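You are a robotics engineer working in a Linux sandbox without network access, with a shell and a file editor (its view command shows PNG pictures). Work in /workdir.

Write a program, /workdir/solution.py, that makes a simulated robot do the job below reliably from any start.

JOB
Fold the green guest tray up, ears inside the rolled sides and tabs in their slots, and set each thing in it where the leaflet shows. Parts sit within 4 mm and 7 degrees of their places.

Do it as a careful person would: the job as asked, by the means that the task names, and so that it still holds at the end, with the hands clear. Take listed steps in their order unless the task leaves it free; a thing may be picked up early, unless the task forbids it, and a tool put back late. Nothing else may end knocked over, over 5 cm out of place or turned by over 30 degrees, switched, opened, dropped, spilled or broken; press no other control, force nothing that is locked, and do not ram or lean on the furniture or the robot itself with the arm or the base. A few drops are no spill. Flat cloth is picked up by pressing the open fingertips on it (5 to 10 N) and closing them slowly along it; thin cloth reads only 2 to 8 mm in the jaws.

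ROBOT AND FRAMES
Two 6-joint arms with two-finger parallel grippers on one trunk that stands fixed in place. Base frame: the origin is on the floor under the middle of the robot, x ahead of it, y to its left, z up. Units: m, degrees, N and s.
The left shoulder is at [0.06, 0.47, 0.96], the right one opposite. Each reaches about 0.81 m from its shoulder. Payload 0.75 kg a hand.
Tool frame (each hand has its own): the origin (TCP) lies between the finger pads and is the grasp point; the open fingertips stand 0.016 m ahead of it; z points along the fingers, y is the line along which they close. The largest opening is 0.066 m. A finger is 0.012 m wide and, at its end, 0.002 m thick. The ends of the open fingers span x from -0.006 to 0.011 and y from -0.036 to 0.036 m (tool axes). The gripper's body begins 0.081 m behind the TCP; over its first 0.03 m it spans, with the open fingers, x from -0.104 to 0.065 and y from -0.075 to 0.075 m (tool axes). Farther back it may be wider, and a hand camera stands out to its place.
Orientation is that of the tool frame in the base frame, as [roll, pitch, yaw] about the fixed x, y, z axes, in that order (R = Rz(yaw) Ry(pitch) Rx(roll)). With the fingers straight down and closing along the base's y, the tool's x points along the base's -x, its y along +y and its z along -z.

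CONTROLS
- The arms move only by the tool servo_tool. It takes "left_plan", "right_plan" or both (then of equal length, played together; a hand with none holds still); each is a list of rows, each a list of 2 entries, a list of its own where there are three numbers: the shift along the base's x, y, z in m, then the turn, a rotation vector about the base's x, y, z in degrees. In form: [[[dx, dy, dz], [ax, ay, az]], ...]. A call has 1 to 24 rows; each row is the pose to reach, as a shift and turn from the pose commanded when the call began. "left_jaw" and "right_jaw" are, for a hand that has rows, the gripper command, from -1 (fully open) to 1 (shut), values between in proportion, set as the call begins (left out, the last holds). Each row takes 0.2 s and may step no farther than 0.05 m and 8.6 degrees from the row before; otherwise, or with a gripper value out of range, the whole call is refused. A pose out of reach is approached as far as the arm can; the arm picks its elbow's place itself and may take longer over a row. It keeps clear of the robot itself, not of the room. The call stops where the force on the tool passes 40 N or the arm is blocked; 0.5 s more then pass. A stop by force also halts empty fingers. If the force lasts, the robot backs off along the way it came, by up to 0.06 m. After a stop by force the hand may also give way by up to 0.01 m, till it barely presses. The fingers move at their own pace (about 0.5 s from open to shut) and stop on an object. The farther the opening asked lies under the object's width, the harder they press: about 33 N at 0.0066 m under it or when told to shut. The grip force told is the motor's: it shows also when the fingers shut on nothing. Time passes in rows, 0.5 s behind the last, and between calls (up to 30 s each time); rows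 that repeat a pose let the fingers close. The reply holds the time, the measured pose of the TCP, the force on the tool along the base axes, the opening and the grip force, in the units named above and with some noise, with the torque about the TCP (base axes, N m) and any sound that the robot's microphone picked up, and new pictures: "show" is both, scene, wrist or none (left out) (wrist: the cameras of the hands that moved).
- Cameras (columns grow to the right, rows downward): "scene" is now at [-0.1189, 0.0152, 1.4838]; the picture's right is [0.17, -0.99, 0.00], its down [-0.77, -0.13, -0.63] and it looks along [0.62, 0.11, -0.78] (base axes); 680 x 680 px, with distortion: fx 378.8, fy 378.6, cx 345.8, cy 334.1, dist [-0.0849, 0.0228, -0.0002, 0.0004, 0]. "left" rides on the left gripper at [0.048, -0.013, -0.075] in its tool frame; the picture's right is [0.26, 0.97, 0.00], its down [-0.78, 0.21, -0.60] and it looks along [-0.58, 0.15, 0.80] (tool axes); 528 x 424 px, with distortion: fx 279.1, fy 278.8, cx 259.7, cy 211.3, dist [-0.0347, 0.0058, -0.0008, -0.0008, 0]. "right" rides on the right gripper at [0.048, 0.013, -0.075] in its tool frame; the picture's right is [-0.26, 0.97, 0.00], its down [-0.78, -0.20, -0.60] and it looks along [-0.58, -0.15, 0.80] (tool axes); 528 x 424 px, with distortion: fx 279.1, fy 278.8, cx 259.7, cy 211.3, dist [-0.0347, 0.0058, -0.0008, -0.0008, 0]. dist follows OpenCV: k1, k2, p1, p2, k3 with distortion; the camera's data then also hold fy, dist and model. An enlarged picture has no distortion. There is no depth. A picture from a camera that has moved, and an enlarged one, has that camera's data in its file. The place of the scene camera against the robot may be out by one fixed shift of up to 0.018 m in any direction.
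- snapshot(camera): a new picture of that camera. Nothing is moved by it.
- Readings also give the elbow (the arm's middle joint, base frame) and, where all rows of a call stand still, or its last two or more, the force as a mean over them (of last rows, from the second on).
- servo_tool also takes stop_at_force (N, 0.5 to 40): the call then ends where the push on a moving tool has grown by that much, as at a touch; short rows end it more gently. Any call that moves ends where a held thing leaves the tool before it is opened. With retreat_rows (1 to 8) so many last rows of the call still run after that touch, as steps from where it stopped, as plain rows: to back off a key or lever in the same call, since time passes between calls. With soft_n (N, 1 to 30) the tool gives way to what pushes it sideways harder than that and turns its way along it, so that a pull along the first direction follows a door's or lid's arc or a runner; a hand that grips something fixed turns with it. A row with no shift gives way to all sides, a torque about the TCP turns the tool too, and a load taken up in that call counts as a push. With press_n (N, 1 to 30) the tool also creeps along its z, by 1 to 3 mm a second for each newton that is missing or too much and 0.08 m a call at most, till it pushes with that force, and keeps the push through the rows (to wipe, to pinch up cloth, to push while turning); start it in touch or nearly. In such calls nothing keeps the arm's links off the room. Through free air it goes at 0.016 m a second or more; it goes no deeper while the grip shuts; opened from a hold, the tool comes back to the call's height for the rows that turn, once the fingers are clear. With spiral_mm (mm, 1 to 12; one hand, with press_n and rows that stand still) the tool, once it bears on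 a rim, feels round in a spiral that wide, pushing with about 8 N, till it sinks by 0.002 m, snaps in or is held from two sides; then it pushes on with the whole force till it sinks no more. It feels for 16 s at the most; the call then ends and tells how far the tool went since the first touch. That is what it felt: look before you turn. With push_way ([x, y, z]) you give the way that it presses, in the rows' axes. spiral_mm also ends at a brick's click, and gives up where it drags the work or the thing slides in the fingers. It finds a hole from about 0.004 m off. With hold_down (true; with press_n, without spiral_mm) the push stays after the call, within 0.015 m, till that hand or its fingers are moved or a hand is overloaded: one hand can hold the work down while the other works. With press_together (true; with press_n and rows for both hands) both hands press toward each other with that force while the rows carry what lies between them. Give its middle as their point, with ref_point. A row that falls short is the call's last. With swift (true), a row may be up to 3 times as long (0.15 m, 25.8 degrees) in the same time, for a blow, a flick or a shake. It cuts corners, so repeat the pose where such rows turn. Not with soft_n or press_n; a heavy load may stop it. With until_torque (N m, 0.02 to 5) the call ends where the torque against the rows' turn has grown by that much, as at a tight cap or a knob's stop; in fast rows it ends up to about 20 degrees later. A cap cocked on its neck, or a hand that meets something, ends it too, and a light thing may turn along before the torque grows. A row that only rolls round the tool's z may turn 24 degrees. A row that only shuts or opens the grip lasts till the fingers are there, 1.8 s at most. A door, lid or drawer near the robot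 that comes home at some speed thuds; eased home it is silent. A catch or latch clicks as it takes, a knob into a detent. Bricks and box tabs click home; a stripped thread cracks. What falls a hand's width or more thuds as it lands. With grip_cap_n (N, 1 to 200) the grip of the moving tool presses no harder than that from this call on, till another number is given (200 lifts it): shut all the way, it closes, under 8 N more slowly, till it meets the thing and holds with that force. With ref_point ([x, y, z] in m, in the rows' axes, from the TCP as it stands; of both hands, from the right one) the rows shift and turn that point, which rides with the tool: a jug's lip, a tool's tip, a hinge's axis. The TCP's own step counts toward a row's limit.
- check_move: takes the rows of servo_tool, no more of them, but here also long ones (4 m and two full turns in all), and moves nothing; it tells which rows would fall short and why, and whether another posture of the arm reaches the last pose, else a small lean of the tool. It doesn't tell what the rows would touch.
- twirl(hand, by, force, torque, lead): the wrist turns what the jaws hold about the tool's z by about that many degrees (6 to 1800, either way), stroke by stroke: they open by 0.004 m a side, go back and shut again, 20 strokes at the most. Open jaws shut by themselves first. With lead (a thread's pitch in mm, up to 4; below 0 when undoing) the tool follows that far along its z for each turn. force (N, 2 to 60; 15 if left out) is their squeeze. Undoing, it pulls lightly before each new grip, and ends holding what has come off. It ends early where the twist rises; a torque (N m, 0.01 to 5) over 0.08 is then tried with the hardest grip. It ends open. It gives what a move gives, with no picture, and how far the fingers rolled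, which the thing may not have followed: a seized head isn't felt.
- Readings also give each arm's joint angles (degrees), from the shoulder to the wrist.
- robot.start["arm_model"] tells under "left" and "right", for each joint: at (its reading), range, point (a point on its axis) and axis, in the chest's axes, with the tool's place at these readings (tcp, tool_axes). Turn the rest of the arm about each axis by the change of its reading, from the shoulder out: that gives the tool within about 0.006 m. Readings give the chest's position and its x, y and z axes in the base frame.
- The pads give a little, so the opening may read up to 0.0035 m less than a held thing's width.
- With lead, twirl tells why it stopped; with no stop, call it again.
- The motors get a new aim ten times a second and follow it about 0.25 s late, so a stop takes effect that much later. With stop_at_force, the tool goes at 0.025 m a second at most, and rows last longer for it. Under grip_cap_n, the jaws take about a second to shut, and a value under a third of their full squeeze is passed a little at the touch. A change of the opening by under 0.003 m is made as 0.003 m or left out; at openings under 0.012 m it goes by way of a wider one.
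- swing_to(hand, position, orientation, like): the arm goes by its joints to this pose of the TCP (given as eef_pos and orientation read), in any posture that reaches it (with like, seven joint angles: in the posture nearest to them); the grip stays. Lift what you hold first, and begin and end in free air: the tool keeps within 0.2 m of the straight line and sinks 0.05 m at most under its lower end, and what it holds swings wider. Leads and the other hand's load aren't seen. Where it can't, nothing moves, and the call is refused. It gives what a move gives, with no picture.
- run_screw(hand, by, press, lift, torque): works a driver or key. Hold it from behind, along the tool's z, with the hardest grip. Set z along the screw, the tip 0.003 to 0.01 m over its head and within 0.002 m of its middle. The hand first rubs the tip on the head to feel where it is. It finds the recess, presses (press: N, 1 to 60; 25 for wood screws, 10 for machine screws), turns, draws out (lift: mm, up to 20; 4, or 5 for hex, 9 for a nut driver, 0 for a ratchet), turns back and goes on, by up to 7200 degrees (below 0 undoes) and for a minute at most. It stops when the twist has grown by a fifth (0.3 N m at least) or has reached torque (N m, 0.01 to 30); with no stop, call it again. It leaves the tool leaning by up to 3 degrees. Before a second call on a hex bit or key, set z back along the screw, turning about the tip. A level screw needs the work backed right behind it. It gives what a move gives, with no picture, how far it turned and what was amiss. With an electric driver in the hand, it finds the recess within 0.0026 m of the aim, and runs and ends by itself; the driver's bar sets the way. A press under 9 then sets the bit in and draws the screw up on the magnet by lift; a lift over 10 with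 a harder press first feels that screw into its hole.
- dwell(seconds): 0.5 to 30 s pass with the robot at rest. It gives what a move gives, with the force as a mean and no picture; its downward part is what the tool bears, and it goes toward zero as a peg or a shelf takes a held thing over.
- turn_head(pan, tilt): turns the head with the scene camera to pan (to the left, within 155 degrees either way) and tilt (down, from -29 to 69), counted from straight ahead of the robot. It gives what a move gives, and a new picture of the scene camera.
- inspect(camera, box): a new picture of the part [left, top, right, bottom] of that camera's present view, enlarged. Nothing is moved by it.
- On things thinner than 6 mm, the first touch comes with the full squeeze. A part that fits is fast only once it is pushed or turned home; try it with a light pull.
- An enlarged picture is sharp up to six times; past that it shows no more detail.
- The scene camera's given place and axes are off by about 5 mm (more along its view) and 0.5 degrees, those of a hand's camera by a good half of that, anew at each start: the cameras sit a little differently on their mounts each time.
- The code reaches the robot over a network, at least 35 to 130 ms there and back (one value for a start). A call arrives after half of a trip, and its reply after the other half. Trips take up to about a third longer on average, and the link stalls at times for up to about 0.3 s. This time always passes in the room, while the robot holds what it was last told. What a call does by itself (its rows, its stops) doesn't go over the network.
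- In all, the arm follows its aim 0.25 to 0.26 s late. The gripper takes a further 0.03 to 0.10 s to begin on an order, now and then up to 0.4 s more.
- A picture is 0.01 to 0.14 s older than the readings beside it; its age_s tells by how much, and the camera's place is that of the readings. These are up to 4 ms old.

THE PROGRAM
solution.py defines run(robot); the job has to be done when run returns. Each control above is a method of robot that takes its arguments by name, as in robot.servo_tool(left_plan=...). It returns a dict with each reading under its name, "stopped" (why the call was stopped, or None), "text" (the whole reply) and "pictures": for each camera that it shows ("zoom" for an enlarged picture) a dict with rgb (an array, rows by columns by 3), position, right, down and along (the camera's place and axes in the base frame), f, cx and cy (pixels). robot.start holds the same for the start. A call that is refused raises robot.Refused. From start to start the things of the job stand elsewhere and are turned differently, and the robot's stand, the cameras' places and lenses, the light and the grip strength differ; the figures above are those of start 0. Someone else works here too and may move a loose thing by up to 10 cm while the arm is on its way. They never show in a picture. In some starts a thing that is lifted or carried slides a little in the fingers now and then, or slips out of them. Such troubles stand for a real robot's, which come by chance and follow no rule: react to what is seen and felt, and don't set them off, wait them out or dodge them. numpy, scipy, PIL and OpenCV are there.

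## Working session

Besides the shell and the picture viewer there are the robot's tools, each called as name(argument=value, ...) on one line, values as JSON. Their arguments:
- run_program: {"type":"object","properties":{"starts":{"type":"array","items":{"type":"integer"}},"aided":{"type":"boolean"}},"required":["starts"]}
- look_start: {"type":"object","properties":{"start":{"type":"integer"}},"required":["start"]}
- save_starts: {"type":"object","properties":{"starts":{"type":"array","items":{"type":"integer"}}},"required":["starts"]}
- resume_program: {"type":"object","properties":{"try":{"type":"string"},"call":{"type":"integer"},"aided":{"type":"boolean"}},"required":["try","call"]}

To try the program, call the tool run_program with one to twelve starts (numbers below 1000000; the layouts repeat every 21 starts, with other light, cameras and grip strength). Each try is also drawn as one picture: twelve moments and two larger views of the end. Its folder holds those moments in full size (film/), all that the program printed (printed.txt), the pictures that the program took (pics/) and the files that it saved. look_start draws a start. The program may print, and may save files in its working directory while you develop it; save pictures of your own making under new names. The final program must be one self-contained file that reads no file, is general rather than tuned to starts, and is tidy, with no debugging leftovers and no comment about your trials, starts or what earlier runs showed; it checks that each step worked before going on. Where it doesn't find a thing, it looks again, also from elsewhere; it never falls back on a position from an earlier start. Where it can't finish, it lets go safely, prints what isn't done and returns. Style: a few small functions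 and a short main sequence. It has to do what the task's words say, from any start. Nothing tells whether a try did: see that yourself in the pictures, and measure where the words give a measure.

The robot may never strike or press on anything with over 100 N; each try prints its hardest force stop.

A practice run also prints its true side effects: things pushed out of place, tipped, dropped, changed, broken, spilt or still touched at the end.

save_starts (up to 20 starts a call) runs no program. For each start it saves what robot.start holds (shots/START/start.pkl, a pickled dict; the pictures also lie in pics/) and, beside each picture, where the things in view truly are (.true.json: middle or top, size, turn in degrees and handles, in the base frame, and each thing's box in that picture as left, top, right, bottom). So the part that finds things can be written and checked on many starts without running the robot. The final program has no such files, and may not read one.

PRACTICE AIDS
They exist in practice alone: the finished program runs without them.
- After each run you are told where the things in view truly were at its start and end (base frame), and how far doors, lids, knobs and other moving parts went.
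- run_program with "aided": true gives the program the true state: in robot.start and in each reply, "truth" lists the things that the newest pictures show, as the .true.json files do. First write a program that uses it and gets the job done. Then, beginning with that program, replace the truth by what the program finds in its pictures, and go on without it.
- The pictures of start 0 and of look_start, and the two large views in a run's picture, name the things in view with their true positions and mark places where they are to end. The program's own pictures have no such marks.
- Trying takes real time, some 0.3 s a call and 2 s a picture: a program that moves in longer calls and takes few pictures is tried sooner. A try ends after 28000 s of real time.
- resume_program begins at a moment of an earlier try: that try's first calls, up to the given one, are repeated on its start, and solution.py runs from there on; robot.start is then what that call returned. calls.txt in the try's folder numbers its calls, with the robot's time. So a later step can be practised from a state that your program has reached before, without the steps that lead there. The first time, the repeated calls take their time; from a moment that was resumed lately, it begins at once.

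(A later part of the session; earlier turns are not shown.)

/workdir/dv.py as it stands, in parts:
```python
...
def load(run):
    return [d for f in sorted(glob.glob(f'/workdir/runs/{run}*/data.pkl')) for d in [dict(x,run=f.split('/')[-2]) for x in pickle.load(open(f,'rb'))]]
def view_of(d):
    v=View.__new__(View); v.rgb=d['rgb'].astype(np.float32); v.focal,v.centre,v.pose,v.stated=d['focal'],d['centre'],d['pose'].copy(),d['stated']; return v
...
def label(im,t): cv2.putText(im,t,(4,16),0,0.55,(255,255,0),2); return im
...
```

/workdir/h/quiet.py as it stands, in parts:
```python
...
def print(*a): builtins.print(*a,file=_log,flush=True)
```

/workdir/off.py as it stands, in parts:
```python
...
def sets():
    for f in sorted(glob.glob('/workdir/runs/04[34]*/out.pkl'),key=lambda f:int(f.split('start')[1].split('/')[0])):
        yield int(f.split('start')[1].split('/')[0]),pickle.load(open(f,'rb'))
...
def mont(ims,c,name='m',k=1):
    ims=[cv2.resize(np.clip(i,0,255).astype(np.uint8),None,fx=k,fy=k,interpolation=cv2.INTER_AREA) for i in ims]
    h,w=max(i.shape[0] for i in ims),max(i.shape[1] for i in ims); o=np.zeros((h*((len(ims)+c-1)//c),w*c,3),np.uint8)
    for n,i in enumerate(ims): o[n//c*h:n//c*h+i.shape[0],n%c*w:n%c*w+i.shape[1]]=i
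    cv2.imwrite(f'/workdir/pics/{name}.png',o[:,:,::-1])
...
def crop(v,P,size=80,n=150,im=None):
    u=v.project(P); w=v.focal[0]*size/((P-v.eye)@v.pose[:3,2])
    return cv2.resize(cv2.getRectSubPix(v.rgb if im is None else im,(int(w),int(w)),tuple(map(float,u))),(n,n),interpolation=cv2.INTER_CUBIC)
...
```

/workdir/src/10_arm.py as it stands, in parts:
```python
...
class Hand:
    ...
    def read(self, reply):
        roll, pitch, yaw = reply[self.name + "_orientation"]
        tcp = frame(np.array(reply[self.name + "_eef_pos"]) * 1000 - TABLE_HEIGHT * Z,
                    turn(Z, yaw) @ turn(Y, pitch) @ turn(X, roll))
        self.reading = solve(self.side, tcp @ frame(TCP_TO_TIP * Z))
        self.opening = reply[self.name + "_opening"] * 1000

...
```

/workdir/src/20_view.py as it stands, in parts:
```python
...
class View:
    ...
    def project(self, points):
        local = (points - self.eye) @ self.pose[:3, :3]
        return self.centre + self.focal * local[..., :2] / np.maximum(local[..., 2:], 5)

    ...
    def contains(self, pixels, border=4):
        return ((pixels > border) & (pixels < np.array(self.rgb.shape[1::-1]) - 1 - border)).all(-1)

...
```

```bash
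cd /workdir && cat h/harness.py h/aided.py h/r.py h/trace.py h/quiet.py; cat off.py dv.py t33.py t37.py ed.py; ls; ls runs | tail -30
```

```text
import pickle, time, os, traceback
np.set_printoptions(precision=1, suppress=True, linewidth=170)
def mm(p): return np.array(p)*1000-TABLE_HEIGHT*Z
class Spy:
    """counts calls, keeps the newest truth and sounds"""
    def __init__(s,robot): s.r=robot; s.start=robot.start; s.n=0; s.T={}; s.fresh={}; s.note(robot.start); s.Refused=robot.Refused; s.clock=0
    def note(s,r):
        s.clock=r.get('clock',0) or getattr(s,'clock',0)
        if 'left_ft_force' in r: s.last=r
        if r.get('truth'):
            s.fresh={t['name'].replace('green guest ',''):t for t in r['truth']}; s.T.update(s.fresh)
    def __getattr__(s,name):
        def f(**k):
            r=getattr(s.r,name)(**k); s.n+=1; s.note(r)
            if r.get('stopped'): say('STOP',r['stopped'][:60])
            for l in r.get('text','').split('\n'):
                if name in('servo_tool','dwell') and not l.startswith(('left','right','clock','chest','head pan','stop','truth','picture')) and l.strip(): say('SOUND',l[:80],[k for k in r if k in l])
            return r
        return f
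D=type('D',(),{})(); D.E=None; D.flip=None; D.data=[]; D.tag='start'; D.spy=None
def say(*a): print('%d|%.0f'%(D.spy.n,D.spy.clock),*a)
def true_name(key):
    f=-1 if D.flip else 1
    fa=lambda v:'front' if v*f<0 else 'back'; si=lambda v:'left' if v*f>0 else 'right'
    if key[0]=='wall': return 'tray %s wall'%fa(key[1])
    if key[0]=='ear': return 'tray %s %s ear'%(si(key[2]),fa(key[1]))
    return 'tray %s %s'%(si(key[1]),{'outer':'outer wall','top':'wall top','inner':'inner wall'}[key[0]])
def true_tray(like):
    t=D.spy.T['tray']; c=mm(t['centre']); yaw=yaw_of(like)+wrap(t['yaw']+90-yaw_of(like),180); P=flat_pose(c[0],c[1],yaw)
    if D.E is None: D.E=like@inverse(P)
    D.flip=abs(wrap(t['yaw']+90-yaw))>90
    return Tray(D.E@P,{k:0. if k=='base' else D.spy.T[true_name(k)]['now'] for k in PANELS})
def true_thing(th):
    t=D.spy.T[th.name]; c=mm(t['centre']); return D.E@flat_pose(c[0],c[1],t['yaw'],c[2]-th.size[2]/2)
def pxy(P): return '(%.1f %.1f %.1f)'%(P[0,3],P[1,3],yaw_of(P))
def angs(t): return ' '.join('%.0f'%v for k,v in t.angles.items() if k!='base')
def record(kind,view,bench,extra=None):
    if not D.spy.T: return
    t=true_tray(bench.tray.pose)
    D.data.append(dict(kind=kind,tag=D.tag,rgb=view.rgb.astype(np.uint8),focal=view.focal,centre=view.centre,pose=view.pose.copy(),stated=view.stated,
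        tray=(t.pose,t.angles),belief=(bench.tray.pose.copy(),dict(bench.tray.angles)),flip=D.flip,things={th.name:true_thing(th) for th in bench.things if th.name in D.spy.T},
        tilts={th.name:D.spy.T[th.name].get('tilt') for th in bench.things if th.name in D.spy.T},
        room=(bench.edge,bench.board,bench.leaflet,bench.right_end),extra=extra,n=D.spy.n))
def dump(): pickle.dump(D.data,open('data.pkl','wb'))
def checkpoint(bench):
    rig=bench.rig
    st=dict(hands=[h.__dict__ for h in rig.hands],scene_error=rig.scene_error,scene_picture=rig.scene_picture,tray=(bench.tray.pose,bench.tray.angles),things=[t.pose for t in bench.things],
        rest={k:v for k,v in bench.__dict__.items() if k not in('rig','tray','things')},E=D.E,n=D.spy.n,T=D.spy.T)
    pickle.dump(st,open('ck%d.pkl'%D.spy.n,'wb'))
def restore(spy,path):
    if not isinstance(path,str):
        key=lambda T:np.array([v for n in sorted(spy.T) if n in T for v in list(T[n].get('centre',[0,0,0]))]) if all(n in T for n in spy.T) else 9e9
        path=min(('/workdir/runs/%s.pkl'%p for p in path),key=lambda p:np.abs(key(pickle.load(open(p,'rb'))['T'])-key(spy.T)).sum()); print(path)
    st=pickle.load(open(path,'rb')); rig=Rig.__new__(Rig); rig.robot=spy; rig.clicks=0; rig.hands=[Hand.__new__(Hand) for _ in 'lr']
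    for h,d in zip(rig.hands,st['hands']): h.__dict__.update(d)
    rig.scene_error,rig.scene_picture=st['scene_error'],st['scene_picture']; things=leaflet_things()
    for t,p in zip(things,st['things']): t.pose=p
    b=Bench.__new__(Bench); b.__dict__.update(st['rest']); b.rig,b.tray,b.things=rig,Tray(*st['tray']),things; rig.back=b.edge+230; D.E=st['E']; spy.n=st['n']; spy.T={**st['T'],**spy.T}
    return b
def traced(f):
    def g(bench,*a):
        D.tag=f.__name__+''.join(' '+(x.name if isinstance(x,Thing) else str(x)) for x in a if isinstance(x,(int,list,Thing))); checkpoint(bench); say('>',D.tag); return f(bench,*a)
    return g
for _n in 'slide shift fold_wall crease_back_wall fold_ear crease_end roll_end carry'.split(): globals()[_n]=traced(globals()[_n])
_make=Bench.make
def make(self,move):
    if move.room<2: say('  room %.0f'%move.room,move.side)
    return _make(self,move)
Bench.make=make
_settle=Rig.settle; D.settles=[]
def settle(self,hand,step):
    e0=apart(hand.pose,step.pose); n=D.spy.n; _settle(self,hand,step); D.settles.append((*e0,*apart(hand.pose,step.pose),D.spy.n-n,hand.joints[4],hand.joints[2],D.spy.n))
Rig.settle=settle
def dump(): pickle.dump(D.data,open('data.pkl','wb')); pickle.dump(D.settles,open('settles.pkl','wb'))
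def look(self):
    for hand in self.rig.hands: self.rig.park(hand)
    views=[self.rig.zoom(self.tray.pose[:3,3],480)]
    if D.tag.startswith(('start','slide','carry')): views+=[self.rig.zoom(np.array([self.edge+170,y,0]),430) for y in (self.board-170,self.right_end+170)]
    for k,v in enumerate(views): record('scene' if k==0 else 'tile',v,self)
    if self.tray.locked(RIGHT): record('close',self.rig.zoom(self.tray.pose[:3,3]+15*Z,280),self)
    t=true_tray(self.tray.pose); self.tray.pose,self.tray.angles=t.pose,t.angles
    for th in self.things: th.pose=true_thing(th)
    say('tray',pxy(t.pose),angs(t))
def check_tray(self,hand):
    record('hover',self.rig.hand_view(hand),self,hand.name); t=true_tray(self.tray.pose); c=t.pose@inverse(self.tray.pose)
    if apart(t.pose,self.tray.pose)[0]>8: raise Setback('tray moved')
    self.tray.pose=t.pose; return c
def check_thing(self,hand,thing):
    record('thing',self.rig.hand_view(hand),self,(hand.name,thing.name,thing.pose)); p=thing.turned_like(true_thing(thing),thing.pose)
    if apart(p,thing.pose)[0]>8: raise Setback('thing moved')
    return p@inverse(thing.pose)
Bench.look,Bench.check_tray,Bench.check_thing=look,check_tray,check_thing
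def release(rig):
    for hand in rig.hands:
        step=Step(hand.pose,min(hand.opening+16,WIDEST))
        if hand.pose[2,3]<100: rig.follow(hand,[step,step,raised(step,90)])
def run(robot):
    D.spy=spy=Spy(robot); setbacks=0; count={}
    try:
        bench=restore(spy,RESUME) if RESUME else survey(Rig(spy)); say('edge %.0f board %.0f place'%(bench.edge,bench.board),pxy(bench.place),'E',pxy(D.E),'flip',D.flip)
        for advance in (fold_further,fill_further):
            for _ in range(40):
                try:
                    if not advance(bench): break
                except Setback as e:
                    say('SETBACK',e); setbacks+=1; release(bench.rig)
                bench.look()
                if advance is fill_further or D.tag.startswith('carry'):
                    for th in bench.things:
                        if th.name in D.tag: say('  ',th.name,pxy(inverse(bench.tray.pose@flat_pose(*th.place,0))@th.pose),'z %.1f'%th.pose[2,3],spy.T[th.name]['tilt'])
                count[D.tag]=count.get(D.tag,0)+1
                if setbacks>2 or count[D.tag]>(6 if D.tag in ("slide","shift") else 3) or D.tag.startswith(UNTIL): return
    except Exception: traceback.print_exc(); print(traceback.format_exc()[-900:])
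    finally: dump(); checkpoint(bench); print('\n'*3)
RESUME=None
UNTIL='zzz'
RESUME='/workdir/runs/065_start11/ck116.pkl'
UNTIL='fold_wall'
FILM='fold_wall'
SKIP=1
STOP=14
SITE=lambda side:wall_site(-1,side)
def film(b,side,steps,site,cams=('zoom',)):
    """make the steps one by one, with truth and a picture after each"""
    hand=b.hand(side); P=b.tray.pose@site; ims=[]
    for k,st in enumerate(moved(steps,b.tray.pose)):
        try: b.rig.follow(hand,[st])
        except Setback: ims.append(b.rig.hand_view(hand).rgb.astype(np.uint8)); ims.append(b.rig.hand_view(b.rig.other(hand)).rgb.astype(np.uint8)); break
        v=b.rig.hand_view(hand); t=true_tray(b.tray.pose)
        loc=apply(inverse(P),hand.pose[:3,3]); want=apply(inverse(P),st.pose[:3,3])
        say(k,'want',want,'is',loc,'j %.0f/%.0f'%(st.jaws,hand.opening),'tray',pxy(inverse(b.tray.pose)@t.pose),'tilt',D.spy.T['tray'].get('tilt'),angs(t),np.array(D.spy.last['left_ft_force']),np.array(D.spy.last['right_ft_force']))
        im=v.rgb.astype(np.uint8).copy(); cv2.putText(im,str(k),(4,30),0,1,(255,255,0),2); ims.append(im)
        if 'other' in cams:
            ims.append(b.rig.hand_view(b.rig.other(hand)).rgb.astype(np.uint8))
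    return ims
def sheet(ims,name,c=6,k=0.6):
    ims=[cv2.resize(i,None,fx=k,fy=k,interpolation=cv2.INTER_AREA) for i in ims]; h,w=ims[0].shape[:2]; o=np.zeros((h*((len(ims)+c-1)//c),w*c,3),np.uint8)
    for n,i in enumerate(ims): o[n//c*h:n//c*h+h,n%c*w:n%c*w+w]=i
    cv2.imwrite(name+'.png',o[:,:,::-1])
def make_pair(self,holds,works,sides):
    hold,work=self.choose_pair(holds,works,sides); self.make(hold)
    if D.tag.startswith(FILM):
        say('room',work.room); self.rig.travel(self.hand(work.side),work.steps[0].moved(self.tray.pose)); self.check_tray(self.hand(work.side))
        self.go(work.side,work.steps[:SKIP]); sheet(film(self,work.side,work.steps[SKIP:STOP],SITE(work.side)),'film%d'%D.spy.n)
    else: self.make(work)
    self.go(hold.side,let_go(hold.steps[-1]))
Bench.make_pair=make_pair
import builtins
_log=open('log.txt','w')
def print(*a): builtins.print(*a,file=_log,flush=True)
import glob,pickle,sys,time
exec(''.join(open(f).read() for f in sorted(glob.glob('/workdir/src/*.py'))))
np.set_printoptions(precision=2, suppress=True, linewidth=170)
def sets():
    for f in sorted(glob.glob('/workdir/runs/04[34]*/out.pkl'),key=lambda f:int(f.split('start')[1].split('/')[0])):
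        yield int(f.split('start')[1].split('/')[0]),pickle.load(open(f,'rb'))
def truths(*rs):
    T={}
    for r in rs:
        for t in r.get('truth') or []: T[t['name'].replace('green guest ','')]=t
    return T
def mm(p): return np.array(p)*1000-TABLE_HEIGHT*Z
def mont(ims,c,name='m',k=1):
    ims=[cv2.resize(np.clip(i,0,255).astype(np.uint8),None,fx=k,fy=k,interpolation=cv2.INTER_AREA) for i in ims]
    h,w=max(i.shape[0] for i in ims),max(i.shape[1] for i in ims); o=np.zeros((h*((len(ims)+c-1)//c),w*c,3),np.uint8)
    for n,i in enumerate(ims): o[n//c*h:n//c*h+i.shape[0],n%c*w:n%c*w+i.shape[1]]=i
    cv2.imwrite(f'/workdir/pics/{name}.png',o[:,:,::-1])
def dots(im,P,col,r=0):
    for u,v in np.round(P).astype(int):
        if 0<=u<im.shape[1] and 0<=v<im.shape[0]: im[max(v-r,0):v+r+1,max(u-r,0):u+r+1]=col
class FakeRobot:
    def __init__(s,d): s.start=d['start']
def calib(d,idx=(0,1,2,3,5,6,7,8)):
    rig=Rig(FakeRobot(d)); tray=Tray(np.eye(4))
    roughly_place(View(d['scene']['pictures']['scene']),tray); rough=tray.pose.copy()
    scene=View(d['zooms'][0]['pictures']['zoom']); shots={}
    for k,h in enumerate(rig.hands):
        shots[h]=[(View(r['pictures'][n]),q) for n,q,r in [d['hand'][10*k+i] for i in idx]]
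        for v,q in shots[h]: v.pose=h.camera(q,v.stated)
    shares=calibrate(rig,tray,scene,shots)
    return rig,tray,scene,shots,shares,rough
cal=pickle.load(open('/workdir/cal.pkl','rb'))
def true_error(s,T):
    c=mm(T['tray']['centre']); return flat_pose(c[0],c[1],wrap(T['tray']['yaw']+90,180))@inverse(cal[s][2])
def crop(v,P,size=80,n=150,im=None):
    u=v.project(P); w=v.focal[0]*size/((P-v.eye)@v.pose[:3,2])
    return cv2.resize(cv2.getRectSubPix(v.rgb if im is None else im,(int(w),int(w)),tuple(map(float,u))),(n,n),interpolation=cv2.INTER_CUBIC)
def solid(t,shrink=1.5):
    l,w,h=np.array(t['size'])*1000; c=mm(t['centre']); P=flat_pose(c[0],c[1],t['yaw'])
    if l==w:
        h=50 if h>50 else h; a=np.arange(0,360,15); return apply(P,np.vstack([np.c_[cos(a)*(l/2-shrink),sin(a)*(l/2-shrink),z+0*a] for z in (shrink,h-shrink)]))
    return apply(P,np.array(list(product((-l/2+shrink,l/2-shrink),(-w/2+shrink,w/2-shrink),(shrink,h-shrink)))))
def hullmask(v,P):
    m=np.zeros(v.rgb.shape[:2],np.uint8); cv2.fillConvexPoly(m,cv2.convexHull(v.project(P).astype(np.float32)).astype(int),1); return m>0
import json
def layout(s):
    T={}
    for f in glob.glob(f'/workdir/shots/{s}/pics/*.true.json'):
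        for t in json.load(open(f))['things']: T[t['name'].replace('green guest ','')]=t
    for f in glob.glob(f'/workdir/runs/04[2-4]*_start{s}/out.pkl'):
        d=pickle.load(open(f,'rb'))
        if 'zooms' in d: T={**truths(d['start'],d['scene'],*d['zooms'],*[h[2] for h in d['hand']]),**T}
    return T
class NoRig(Rig):
    def __init__(s): super().__init__(FakeRobot({'start':pickle.load(open('/workdir/shots/0/start.pkl','rb'))}))
    def travel(s,*a): pass
    def follow(s,*a): pass
def true_bench(s,LAY=pickle.load(open('/workdir/layouts.pkl','rb'))):
    T=LAY[s]; things=leaflet_things(); c=mm(T['tray']['centre'])
    for th in things: p=mm(T[th.name]['centre']); th.pose=flat_pose(p[0],p[1],T[th.name]['yaw'])
    if 'small trim ring' in T: edge,board=mm(T['small trim ring']['centre'])[:2]-[72,44]
    else: edge={2:350,3:350,5:300,8:300,16:300}[s]; board=np.ceil((max(t.pose[1,3] for t in things)+10)/50)*50+25
    l=T.get('guest tray leaflet'); L=flat_pose(*mm(l['centre'])[:2],l['yaw']+90)@frame([-57,0,0]) if l else flat_pose(edge+275,c[1]+10,0)
    for f in glob.glob(f'/workdir/runs/06[5-9]_start{s}/ck*.pkl')[:1]:
        st=pickle.load(open(f,'rb')); L=inverse(st['E'])@st['rest']['leaflet']
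    b=Bench(NoRig(),Tray(flat_pose(c[0],c[1],wrap(T["tray"]["yaw"]+90,180))),things,edge,board,L,min(t.pose[1,3] for t in things)-8); b.check_tray=lambda h:None
    return b
def why(side,steps,boxes):
    w=[]
    for i,step in enumerate(steps):
        j=solve(side,step.pose); w.append((602-np.linalg.norm(shoulder_to_wrist(side,step.pose)),'reach',i))
        w+=[(v,'lo%d'%k,i) for k,v in enumerate(j-JOINT_LOW)]+[(v,'hi%d'%k,i) for k,v in enumerate(JOINT_HIGH-j)]
        P=hand_points(step); w+=[(b.distance(P),'box%d'%k,i) for k,b in enumerate(boxes)]
    m=min(w); return '%d:%s@%d'%m
exec(open('/workdir/off.py').read())
def load(run):
    return [d for f in sorted(glob.glob(f'/workdir/runs/{run}*/data.pkl')) for d in [dict(x,run=f.split('/')[-2]) for x in pickle.load(open(f,'rb'))]]
def view_of(d):
    v=View.__new__(View); v.rgb=d['rgb'].astype(np.float32); v.focal,v.centre,v.pose,v.stated=d['focal'],d['centre'],d['pose'].copy(),d['stated']; return v
def wire(v,tray,im=None,col=(255,0,255)):
    im=np.clip(v.rgb,0,255).astype(np.uint8).copy() if im is None else im
    for p in tray.polygons(): cv2.polylines(im,[np.round(v.project(p)*16).astype(np.int32)],True,col,1,cv2.LINE_AA,4)
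    return im
def label(im,t): cv2.putText(im,t,(4,16),0,0.55,(255,255,0),2); return im
def bench_at(path):
    st=pickle.load(open(path,'rb')); rig=NoRig(); things=leaflet_things()
    for h,d in zip(rig.hands,st['hands']): h.__dict__.update(d)
    for t,p in zip(things,st['things']): t.pose=p
    b=Bench.__new__(Bench); b.__dict__.update(st['rest']); b.rig,b.tray,b.things=rig,Tray(*st['tray']),things; return b
def why(side,steps,obs,touch):
    w=[]
    for i,step in enumerate(steps):
        j=solve(side,step.pose); w.append((602-np.linalg.norm(shoulder_to_wrist(side,step.pose)),'reach',i))
        w+=[(v,'lo%d'%k,i) for k,v in enumerate(j-JOINT_LOW)]+[(v,'hi%d'%k,i) for k,v in enumerate(JOINT_HIGH-j)]
        P=hand_points(step); w+=[(b.distance(P),'hand' if isinstance(b,OtherHand) else 'box%d'%k,i) for k,b in enumerate(obs)]+[(b.distance(P[:len(BODY)]),'pan%d'%k,i) for k,b in enumerate(touch)]
    return '%d:%s@%d'%min(w)
def explain(b,f,*a):
    def approach(hand,options):
        options=list(options); o=b.rig.other(hand); obs=b.obstacles()+([OtherHand(o.st)] if getattr(o,'st',None) else []); touch=b.panels(PADDING)+[b.table()]
        print(' '.join('%d/'%k+why(hand.side,moved(st,b.tray.pose),obs,touch) for k,st in enumerate(options)))
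        st,room=roomiest(options,lambda st:margin(hand.side,moved(st,b.tray.pose),obs,touch),2); hand.st=st[-1].moved(b.tray.pose); return st
    b.approach=approach; f(b,*a)
exec(open('dv.py').read())
LOG=[]
_choose=Bench.choose
def choose(self,side,options,beside=()):
    options=list(options); m=_choose(self,side,options,beside); m.k=[x is m.steps for x in options].index(True); m.beside=beside; return m
def make(self,m):
    obs=self.obstacles(padding=8)+[OtherHand(st.moved(self.tray.pose)) for st in m.beside]
    LOG.append('LR'[m.side<0]+str(m.k)+('/'+why(m.side,moved(m.steps,self.tray.pose),obs,self.panels(1)+[self.table()]) if m.room<2 else ''))
Bench.choose,Bench.make=choose,make
def carry(b,t,plan): LOG.append('%s(%d,%d)r%d'%(t.name.split()[-1][:4],plan.goal[0,3]-b.edge,plan.goal[1,3],plan.room)); t.pose=plan.goal
def one(s):
    b=true_bench(s); b.place=folding_place(b); A=b.tray.angles; out='%d e%d y%d'%(s,b.edge,b.place[1,3]); t0=time.time()
    def wrapf(n,f,eff):
        def g(b,*a): LOG.append('|'+n); f(b,*a); eff(*a)
        return g
    G=globals()
    if 'orig' not in G: G['orig']={n:G[n] for n in 'slide shift fold_wall crease_back_wall fold_ear crease_end roll_end'.split()}
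    def setp(g): b.tray.pose=g
    b.rig.clicks=0
    for n,sh,eff in (('slide','S',setp),('shift','M',setp),('fold_wall','F',lambda f:A.update({('wall',f):88,('ear',f,1):-12,('ear',f,-1):-12})),('crease_back_wall','CB',lambda:A.update({('wall',1):22})),
        ('fold_ear','E',lambda f,s:A.update({('ear',f,s):86})),('crease_end','CE',lambda s:A.update({('outer',s):36})),('roll_end','L',lambda s:A.update({('outer',s):90,('top',s):90,('inner',s):90,('wall',1):89,('wall',-1):89}))):
        G[n]=wrapf(sh,orig[n],eff)
    LOG.clear()
    try:
        for _ in range(30):
            if not fold_further(b): break
        if FILL:
            LOG.append('\n     ')
            for _ in range(12):
                if not fill_further(b): break
    except Setback as e: LOG.append('SETBACK '+str(e))
    return out+' '+' '.join(LOG)+' %.0fs'%(time.time()-t0)
FILL=len(sys.argv)>2
from multiprocessing import Pool
with Pool(2) as p:
    for o in p.imap(one,eval(sys.argv[1])): print(o,flush=True)
exec(open('dv.py').read())
D=[d for r in sys.argv[1].split(',') for d in load(r) if d['kind']=='scene']
def angs(t): return ' '.join('%.0f'%v for k,v in t.angles.items() if k!='base')
def one(i):
    d=D[i]; v=view_of(d); T=Tray(*d['tray']); t=Tray(d['belief'][0].copy(),dict(d['belief'][1])); t0=time.time()
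    if d['tag'].startswith(('slide','shift')): roughly_place(v,t); r=inverse(T.pose)@t.pose; d['tag']+=' rough %s %.0f'%(r[:2,3].round(),yaw_of(r))
    share=measure_tray(v,t,[]); e=inverse(T.pose)@t.pose
    da=np.array([t.angles[k]-T.angles[k] for k in PANELS if k!='base'])
    bad=np.abs(da[:2]).max()>3 or np.abs(da[2:6]).max()>8 or np.abs(da[[6,9]]).max()>3 or max(abs(t.rolled(s)-T.rolled(s)) for s in (1,-1))>12 or np.abs(e[:2,3]).max()>2.5 or share<0.6
    return bad,'%d %s %s sh %.2f e %s %.1f | %s | %s %.1fs'%(i,d['run'],d['tag'],share,e[:2,3].round(1),yaw_of(e),angs(T),angs(t),time.time()-t0),np.r_[e[:2,3],yaw_of(e),da,share]
from multiprocessing import Pool
idx=[i for i in range(len(D)) if not(D[i]['tag'].startswith('carry') and D[i]['tray'][1]['top',-1]>50)][::int(sys.argv[2])]
with Pool(2) as p: R=p.map(one,idx)
for b,s,_ in R:
    if b or len(sys.argv)>3: print(s)
E=np.array([r[2] for r in R if not r[0]]); print(len(R),len(E),'mean',E.mean(0),'\nsd',E.std(0))
def sub(p,a,b):
    s=open(p).read(); assert a in s,(p,a); open(p,'w').write(s.replace(a,b))
def cut(p,a,b,new):
    s=open(p).read(); i=s.index(a); j=s.index(b,i+1) if b else len(s); open(p,'w').write(s[:i]+new+s[j:])
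__pycache__
build.sh
cal.pkl
dev
dv.py
ed.py
h
hm.sh
layouts.pkl
mk.sh
off.py
pics
pre.py
rel.pkl
runs
sel.py
shots
solution.py
src
start0
summ.py
t1.py
t10.py
t11.py
t12.py
t13.py
t14.py
t15.py
t16.py
t17.py
t18.py
t19.py
t2.py
t20.py
t21.py
t22.py
t23.py
t24.py
t25.py
t26.py
t27.py
t28.py
t29.py
t3.py
t30.py
t31.py
t32.py
t33.py
t34.py
t35.py
t36.py
t37.py
t4.py
t5.py
t6.py
t7.py
t8.py
t9.py
v6.pkl
x15.pkl
046_start2
047_start2
047_start5
047_start8
048_start2
049_start2
050_start5
051_start5
052_start5
053_start2
054_start2
055_start2
056_start2
056_start5
056_start8
057_start2
058_start2
059_start2
060_start2
061_start2
062_start2
063_start2
064_start2
065_start11
065_start13
065_start3
065_start5
065_start6
065_start8
066_start11
```

```bash
cd /workdir && cat > t38.py <<'EOF'
exec(open('dv.py').read())
D=load('064')+load('065')
from collections import Counter
print(Counter((d['run'],d['kind']) for d in D))
ims=[]
for run in ('064_start2','065_start3','065_start11'):
    t=[d for d in D if d['run']==run and d['kind']=='tile']
    c=[d for d in D if d['run']==run and d['kind']=='close']
    ims+=[t[0]['rgb'],t[1]['rgb'],c[-1]['rgb']]
print([i.shape for i in ims])
mont(ims,3,'m',0.7)
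EOF
python3 t38.py
```

```text
Counter({('065_start3', 'hover'): 31, ('065_start5', 'hover'): 31, ('065_start6', 'hover'): 31, ('065_start11', 'hover'): 30, ('065_start8', 'hover'): 28, ('065_start13', 'hover'): 27, ('065_start3', 'scene'): 23, ('065_start5', 'scene'): 23, ('065_start6', 'scene'): 23, ('065_start13', 'scene'): 22, ('065_start11', 'scene'): 21, ('064_start2', 'tile'): 20, ('065_start13', 'tile'): 20, ('065_start3', 'tile'): 20, ('065_start5', 'tile'): 20, ('065_start6', 'tile'): 20, ('065_start8', 'scene'): 20, ('065_start11', 'tile'): 16, ('065_start8', 'tile'): 16, ('064_start2', 'hover'): 15, ('064_start2', 'scene'): 13, ('064_start2', 'thing'): 10, ('065_start5', 'thing'): 7, ('065_start6', 'thing'): 7, ('065_start3', 'thing'): 6, ('065_start5', 'close'): 6, ('065_start6', 'close'): 6, ('065_start13', 'close'): 5, ('065_start3', 'close'): 5, ('065_start8', 'thing'): 5, ('065_start8', 'close'): 5, ('065_start11', 'thing'): 4, ('065_start13', 'thing'): 4, ('065_start11', 'close'): 2})Traceback (most recent call last):
  File "/workdir/t38.py", line 9, in <module>
    ims+=[t[0]['rgb'],t[1]['rgb'],c[-1]['rgb']]
                                  ~^^^^
IndexError: list index out of range
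```

View /workdir/pics/m.png

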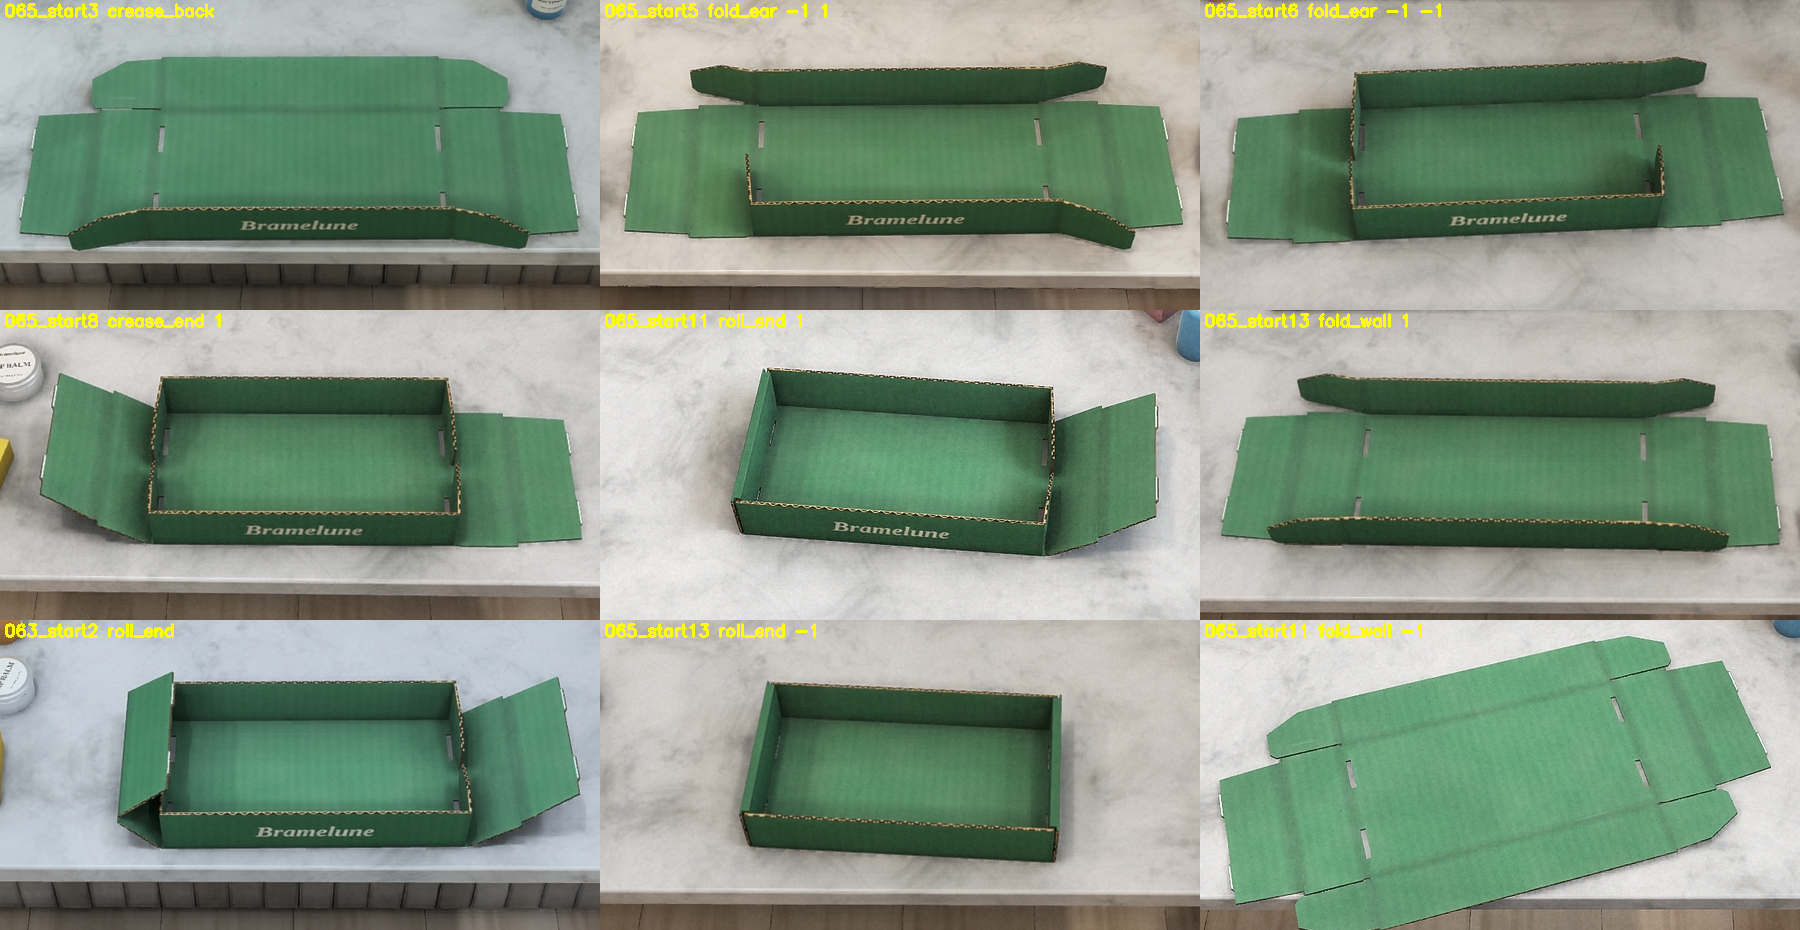

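```bash
cd /workdir && sed -i "s/'064_start2','065_start3'/'065_start5','065_start3'/" t38.py && python3 t38.py | tail -1
```

```text
[(680, 680, 3), (680, 680, 3), (680, 680, 3), (680, 680, 3), (680, 680, 3), (680, 680, 3), (680, 680, 3), (680, 680, 3), (680, 680, 3)]
```

View /workdir/pics/m.png

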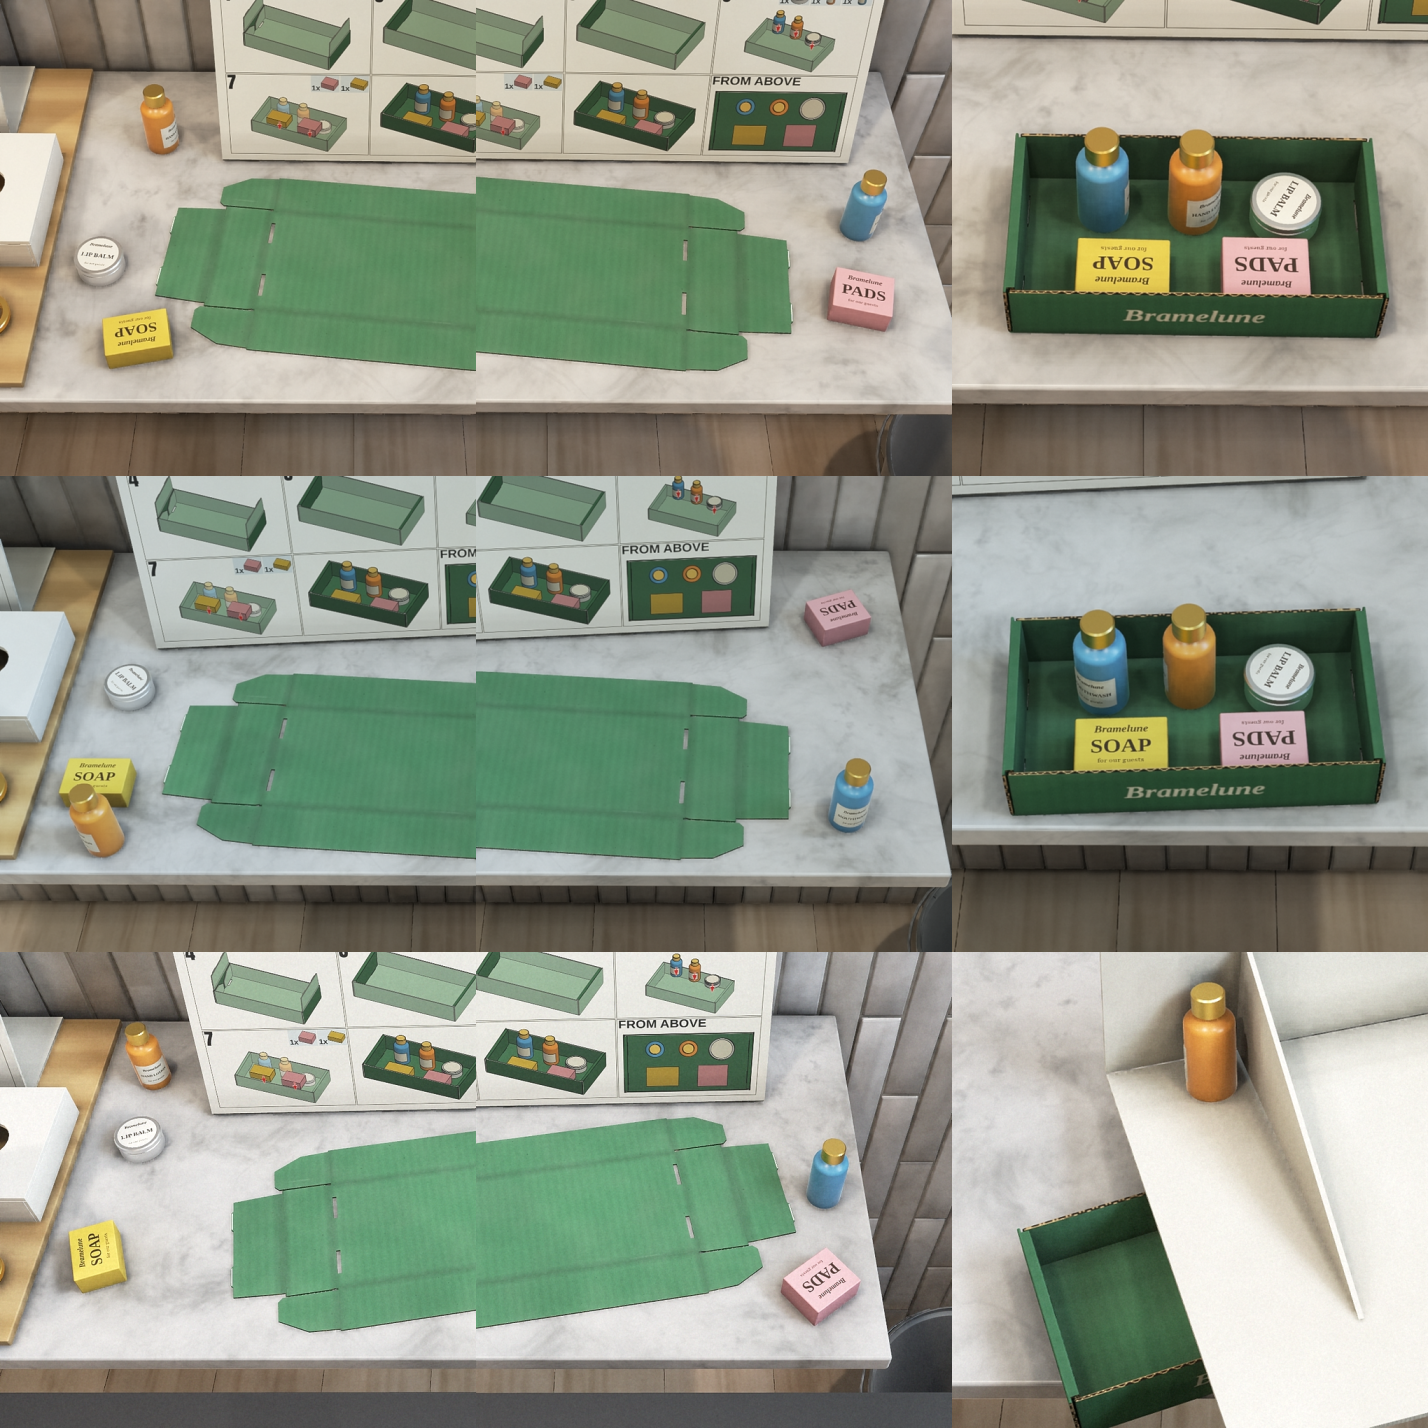

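```bash
cd /workdir && cat > t38.py <<'EOF'
exec(open('dv.py').read())
D=load('064')+load('065')
ims=[];seen=set()
for d in D:
    if d['kind'] not in('tile','close','thing'): continue
    if 'lip balm tin' not in d['things']: continue
    P=d['things']['lip balm tin']; v=view_of(d); p=P[:3,3]+15*Z
    if not v.contains(v.project(p),30): continue
    key=(d['run'],d['kind'],tuple((p[:2]//30)))
    if key in seen: continue
    seen.add(key); ims.append(label(np.ascontiguousarray(crop(v,p,75,180).clip(0,255).astype(np.uint8)),d['kind']+d['run'][9:]))
print(len(ims)); mont(ims[:60],10)
s,d=next(sets()); print(d.keys(),len(d['zooms']),[z['pictures']['zoom']['f'] for z in d['zooms']])
EOF
python3 t38.py
```

```text
33
dict_keys(['start', 'zooms', 'hand', 'scene']) 5 [1343.0, 747.6, 1507.8, 1555.9, 1260.0]
```

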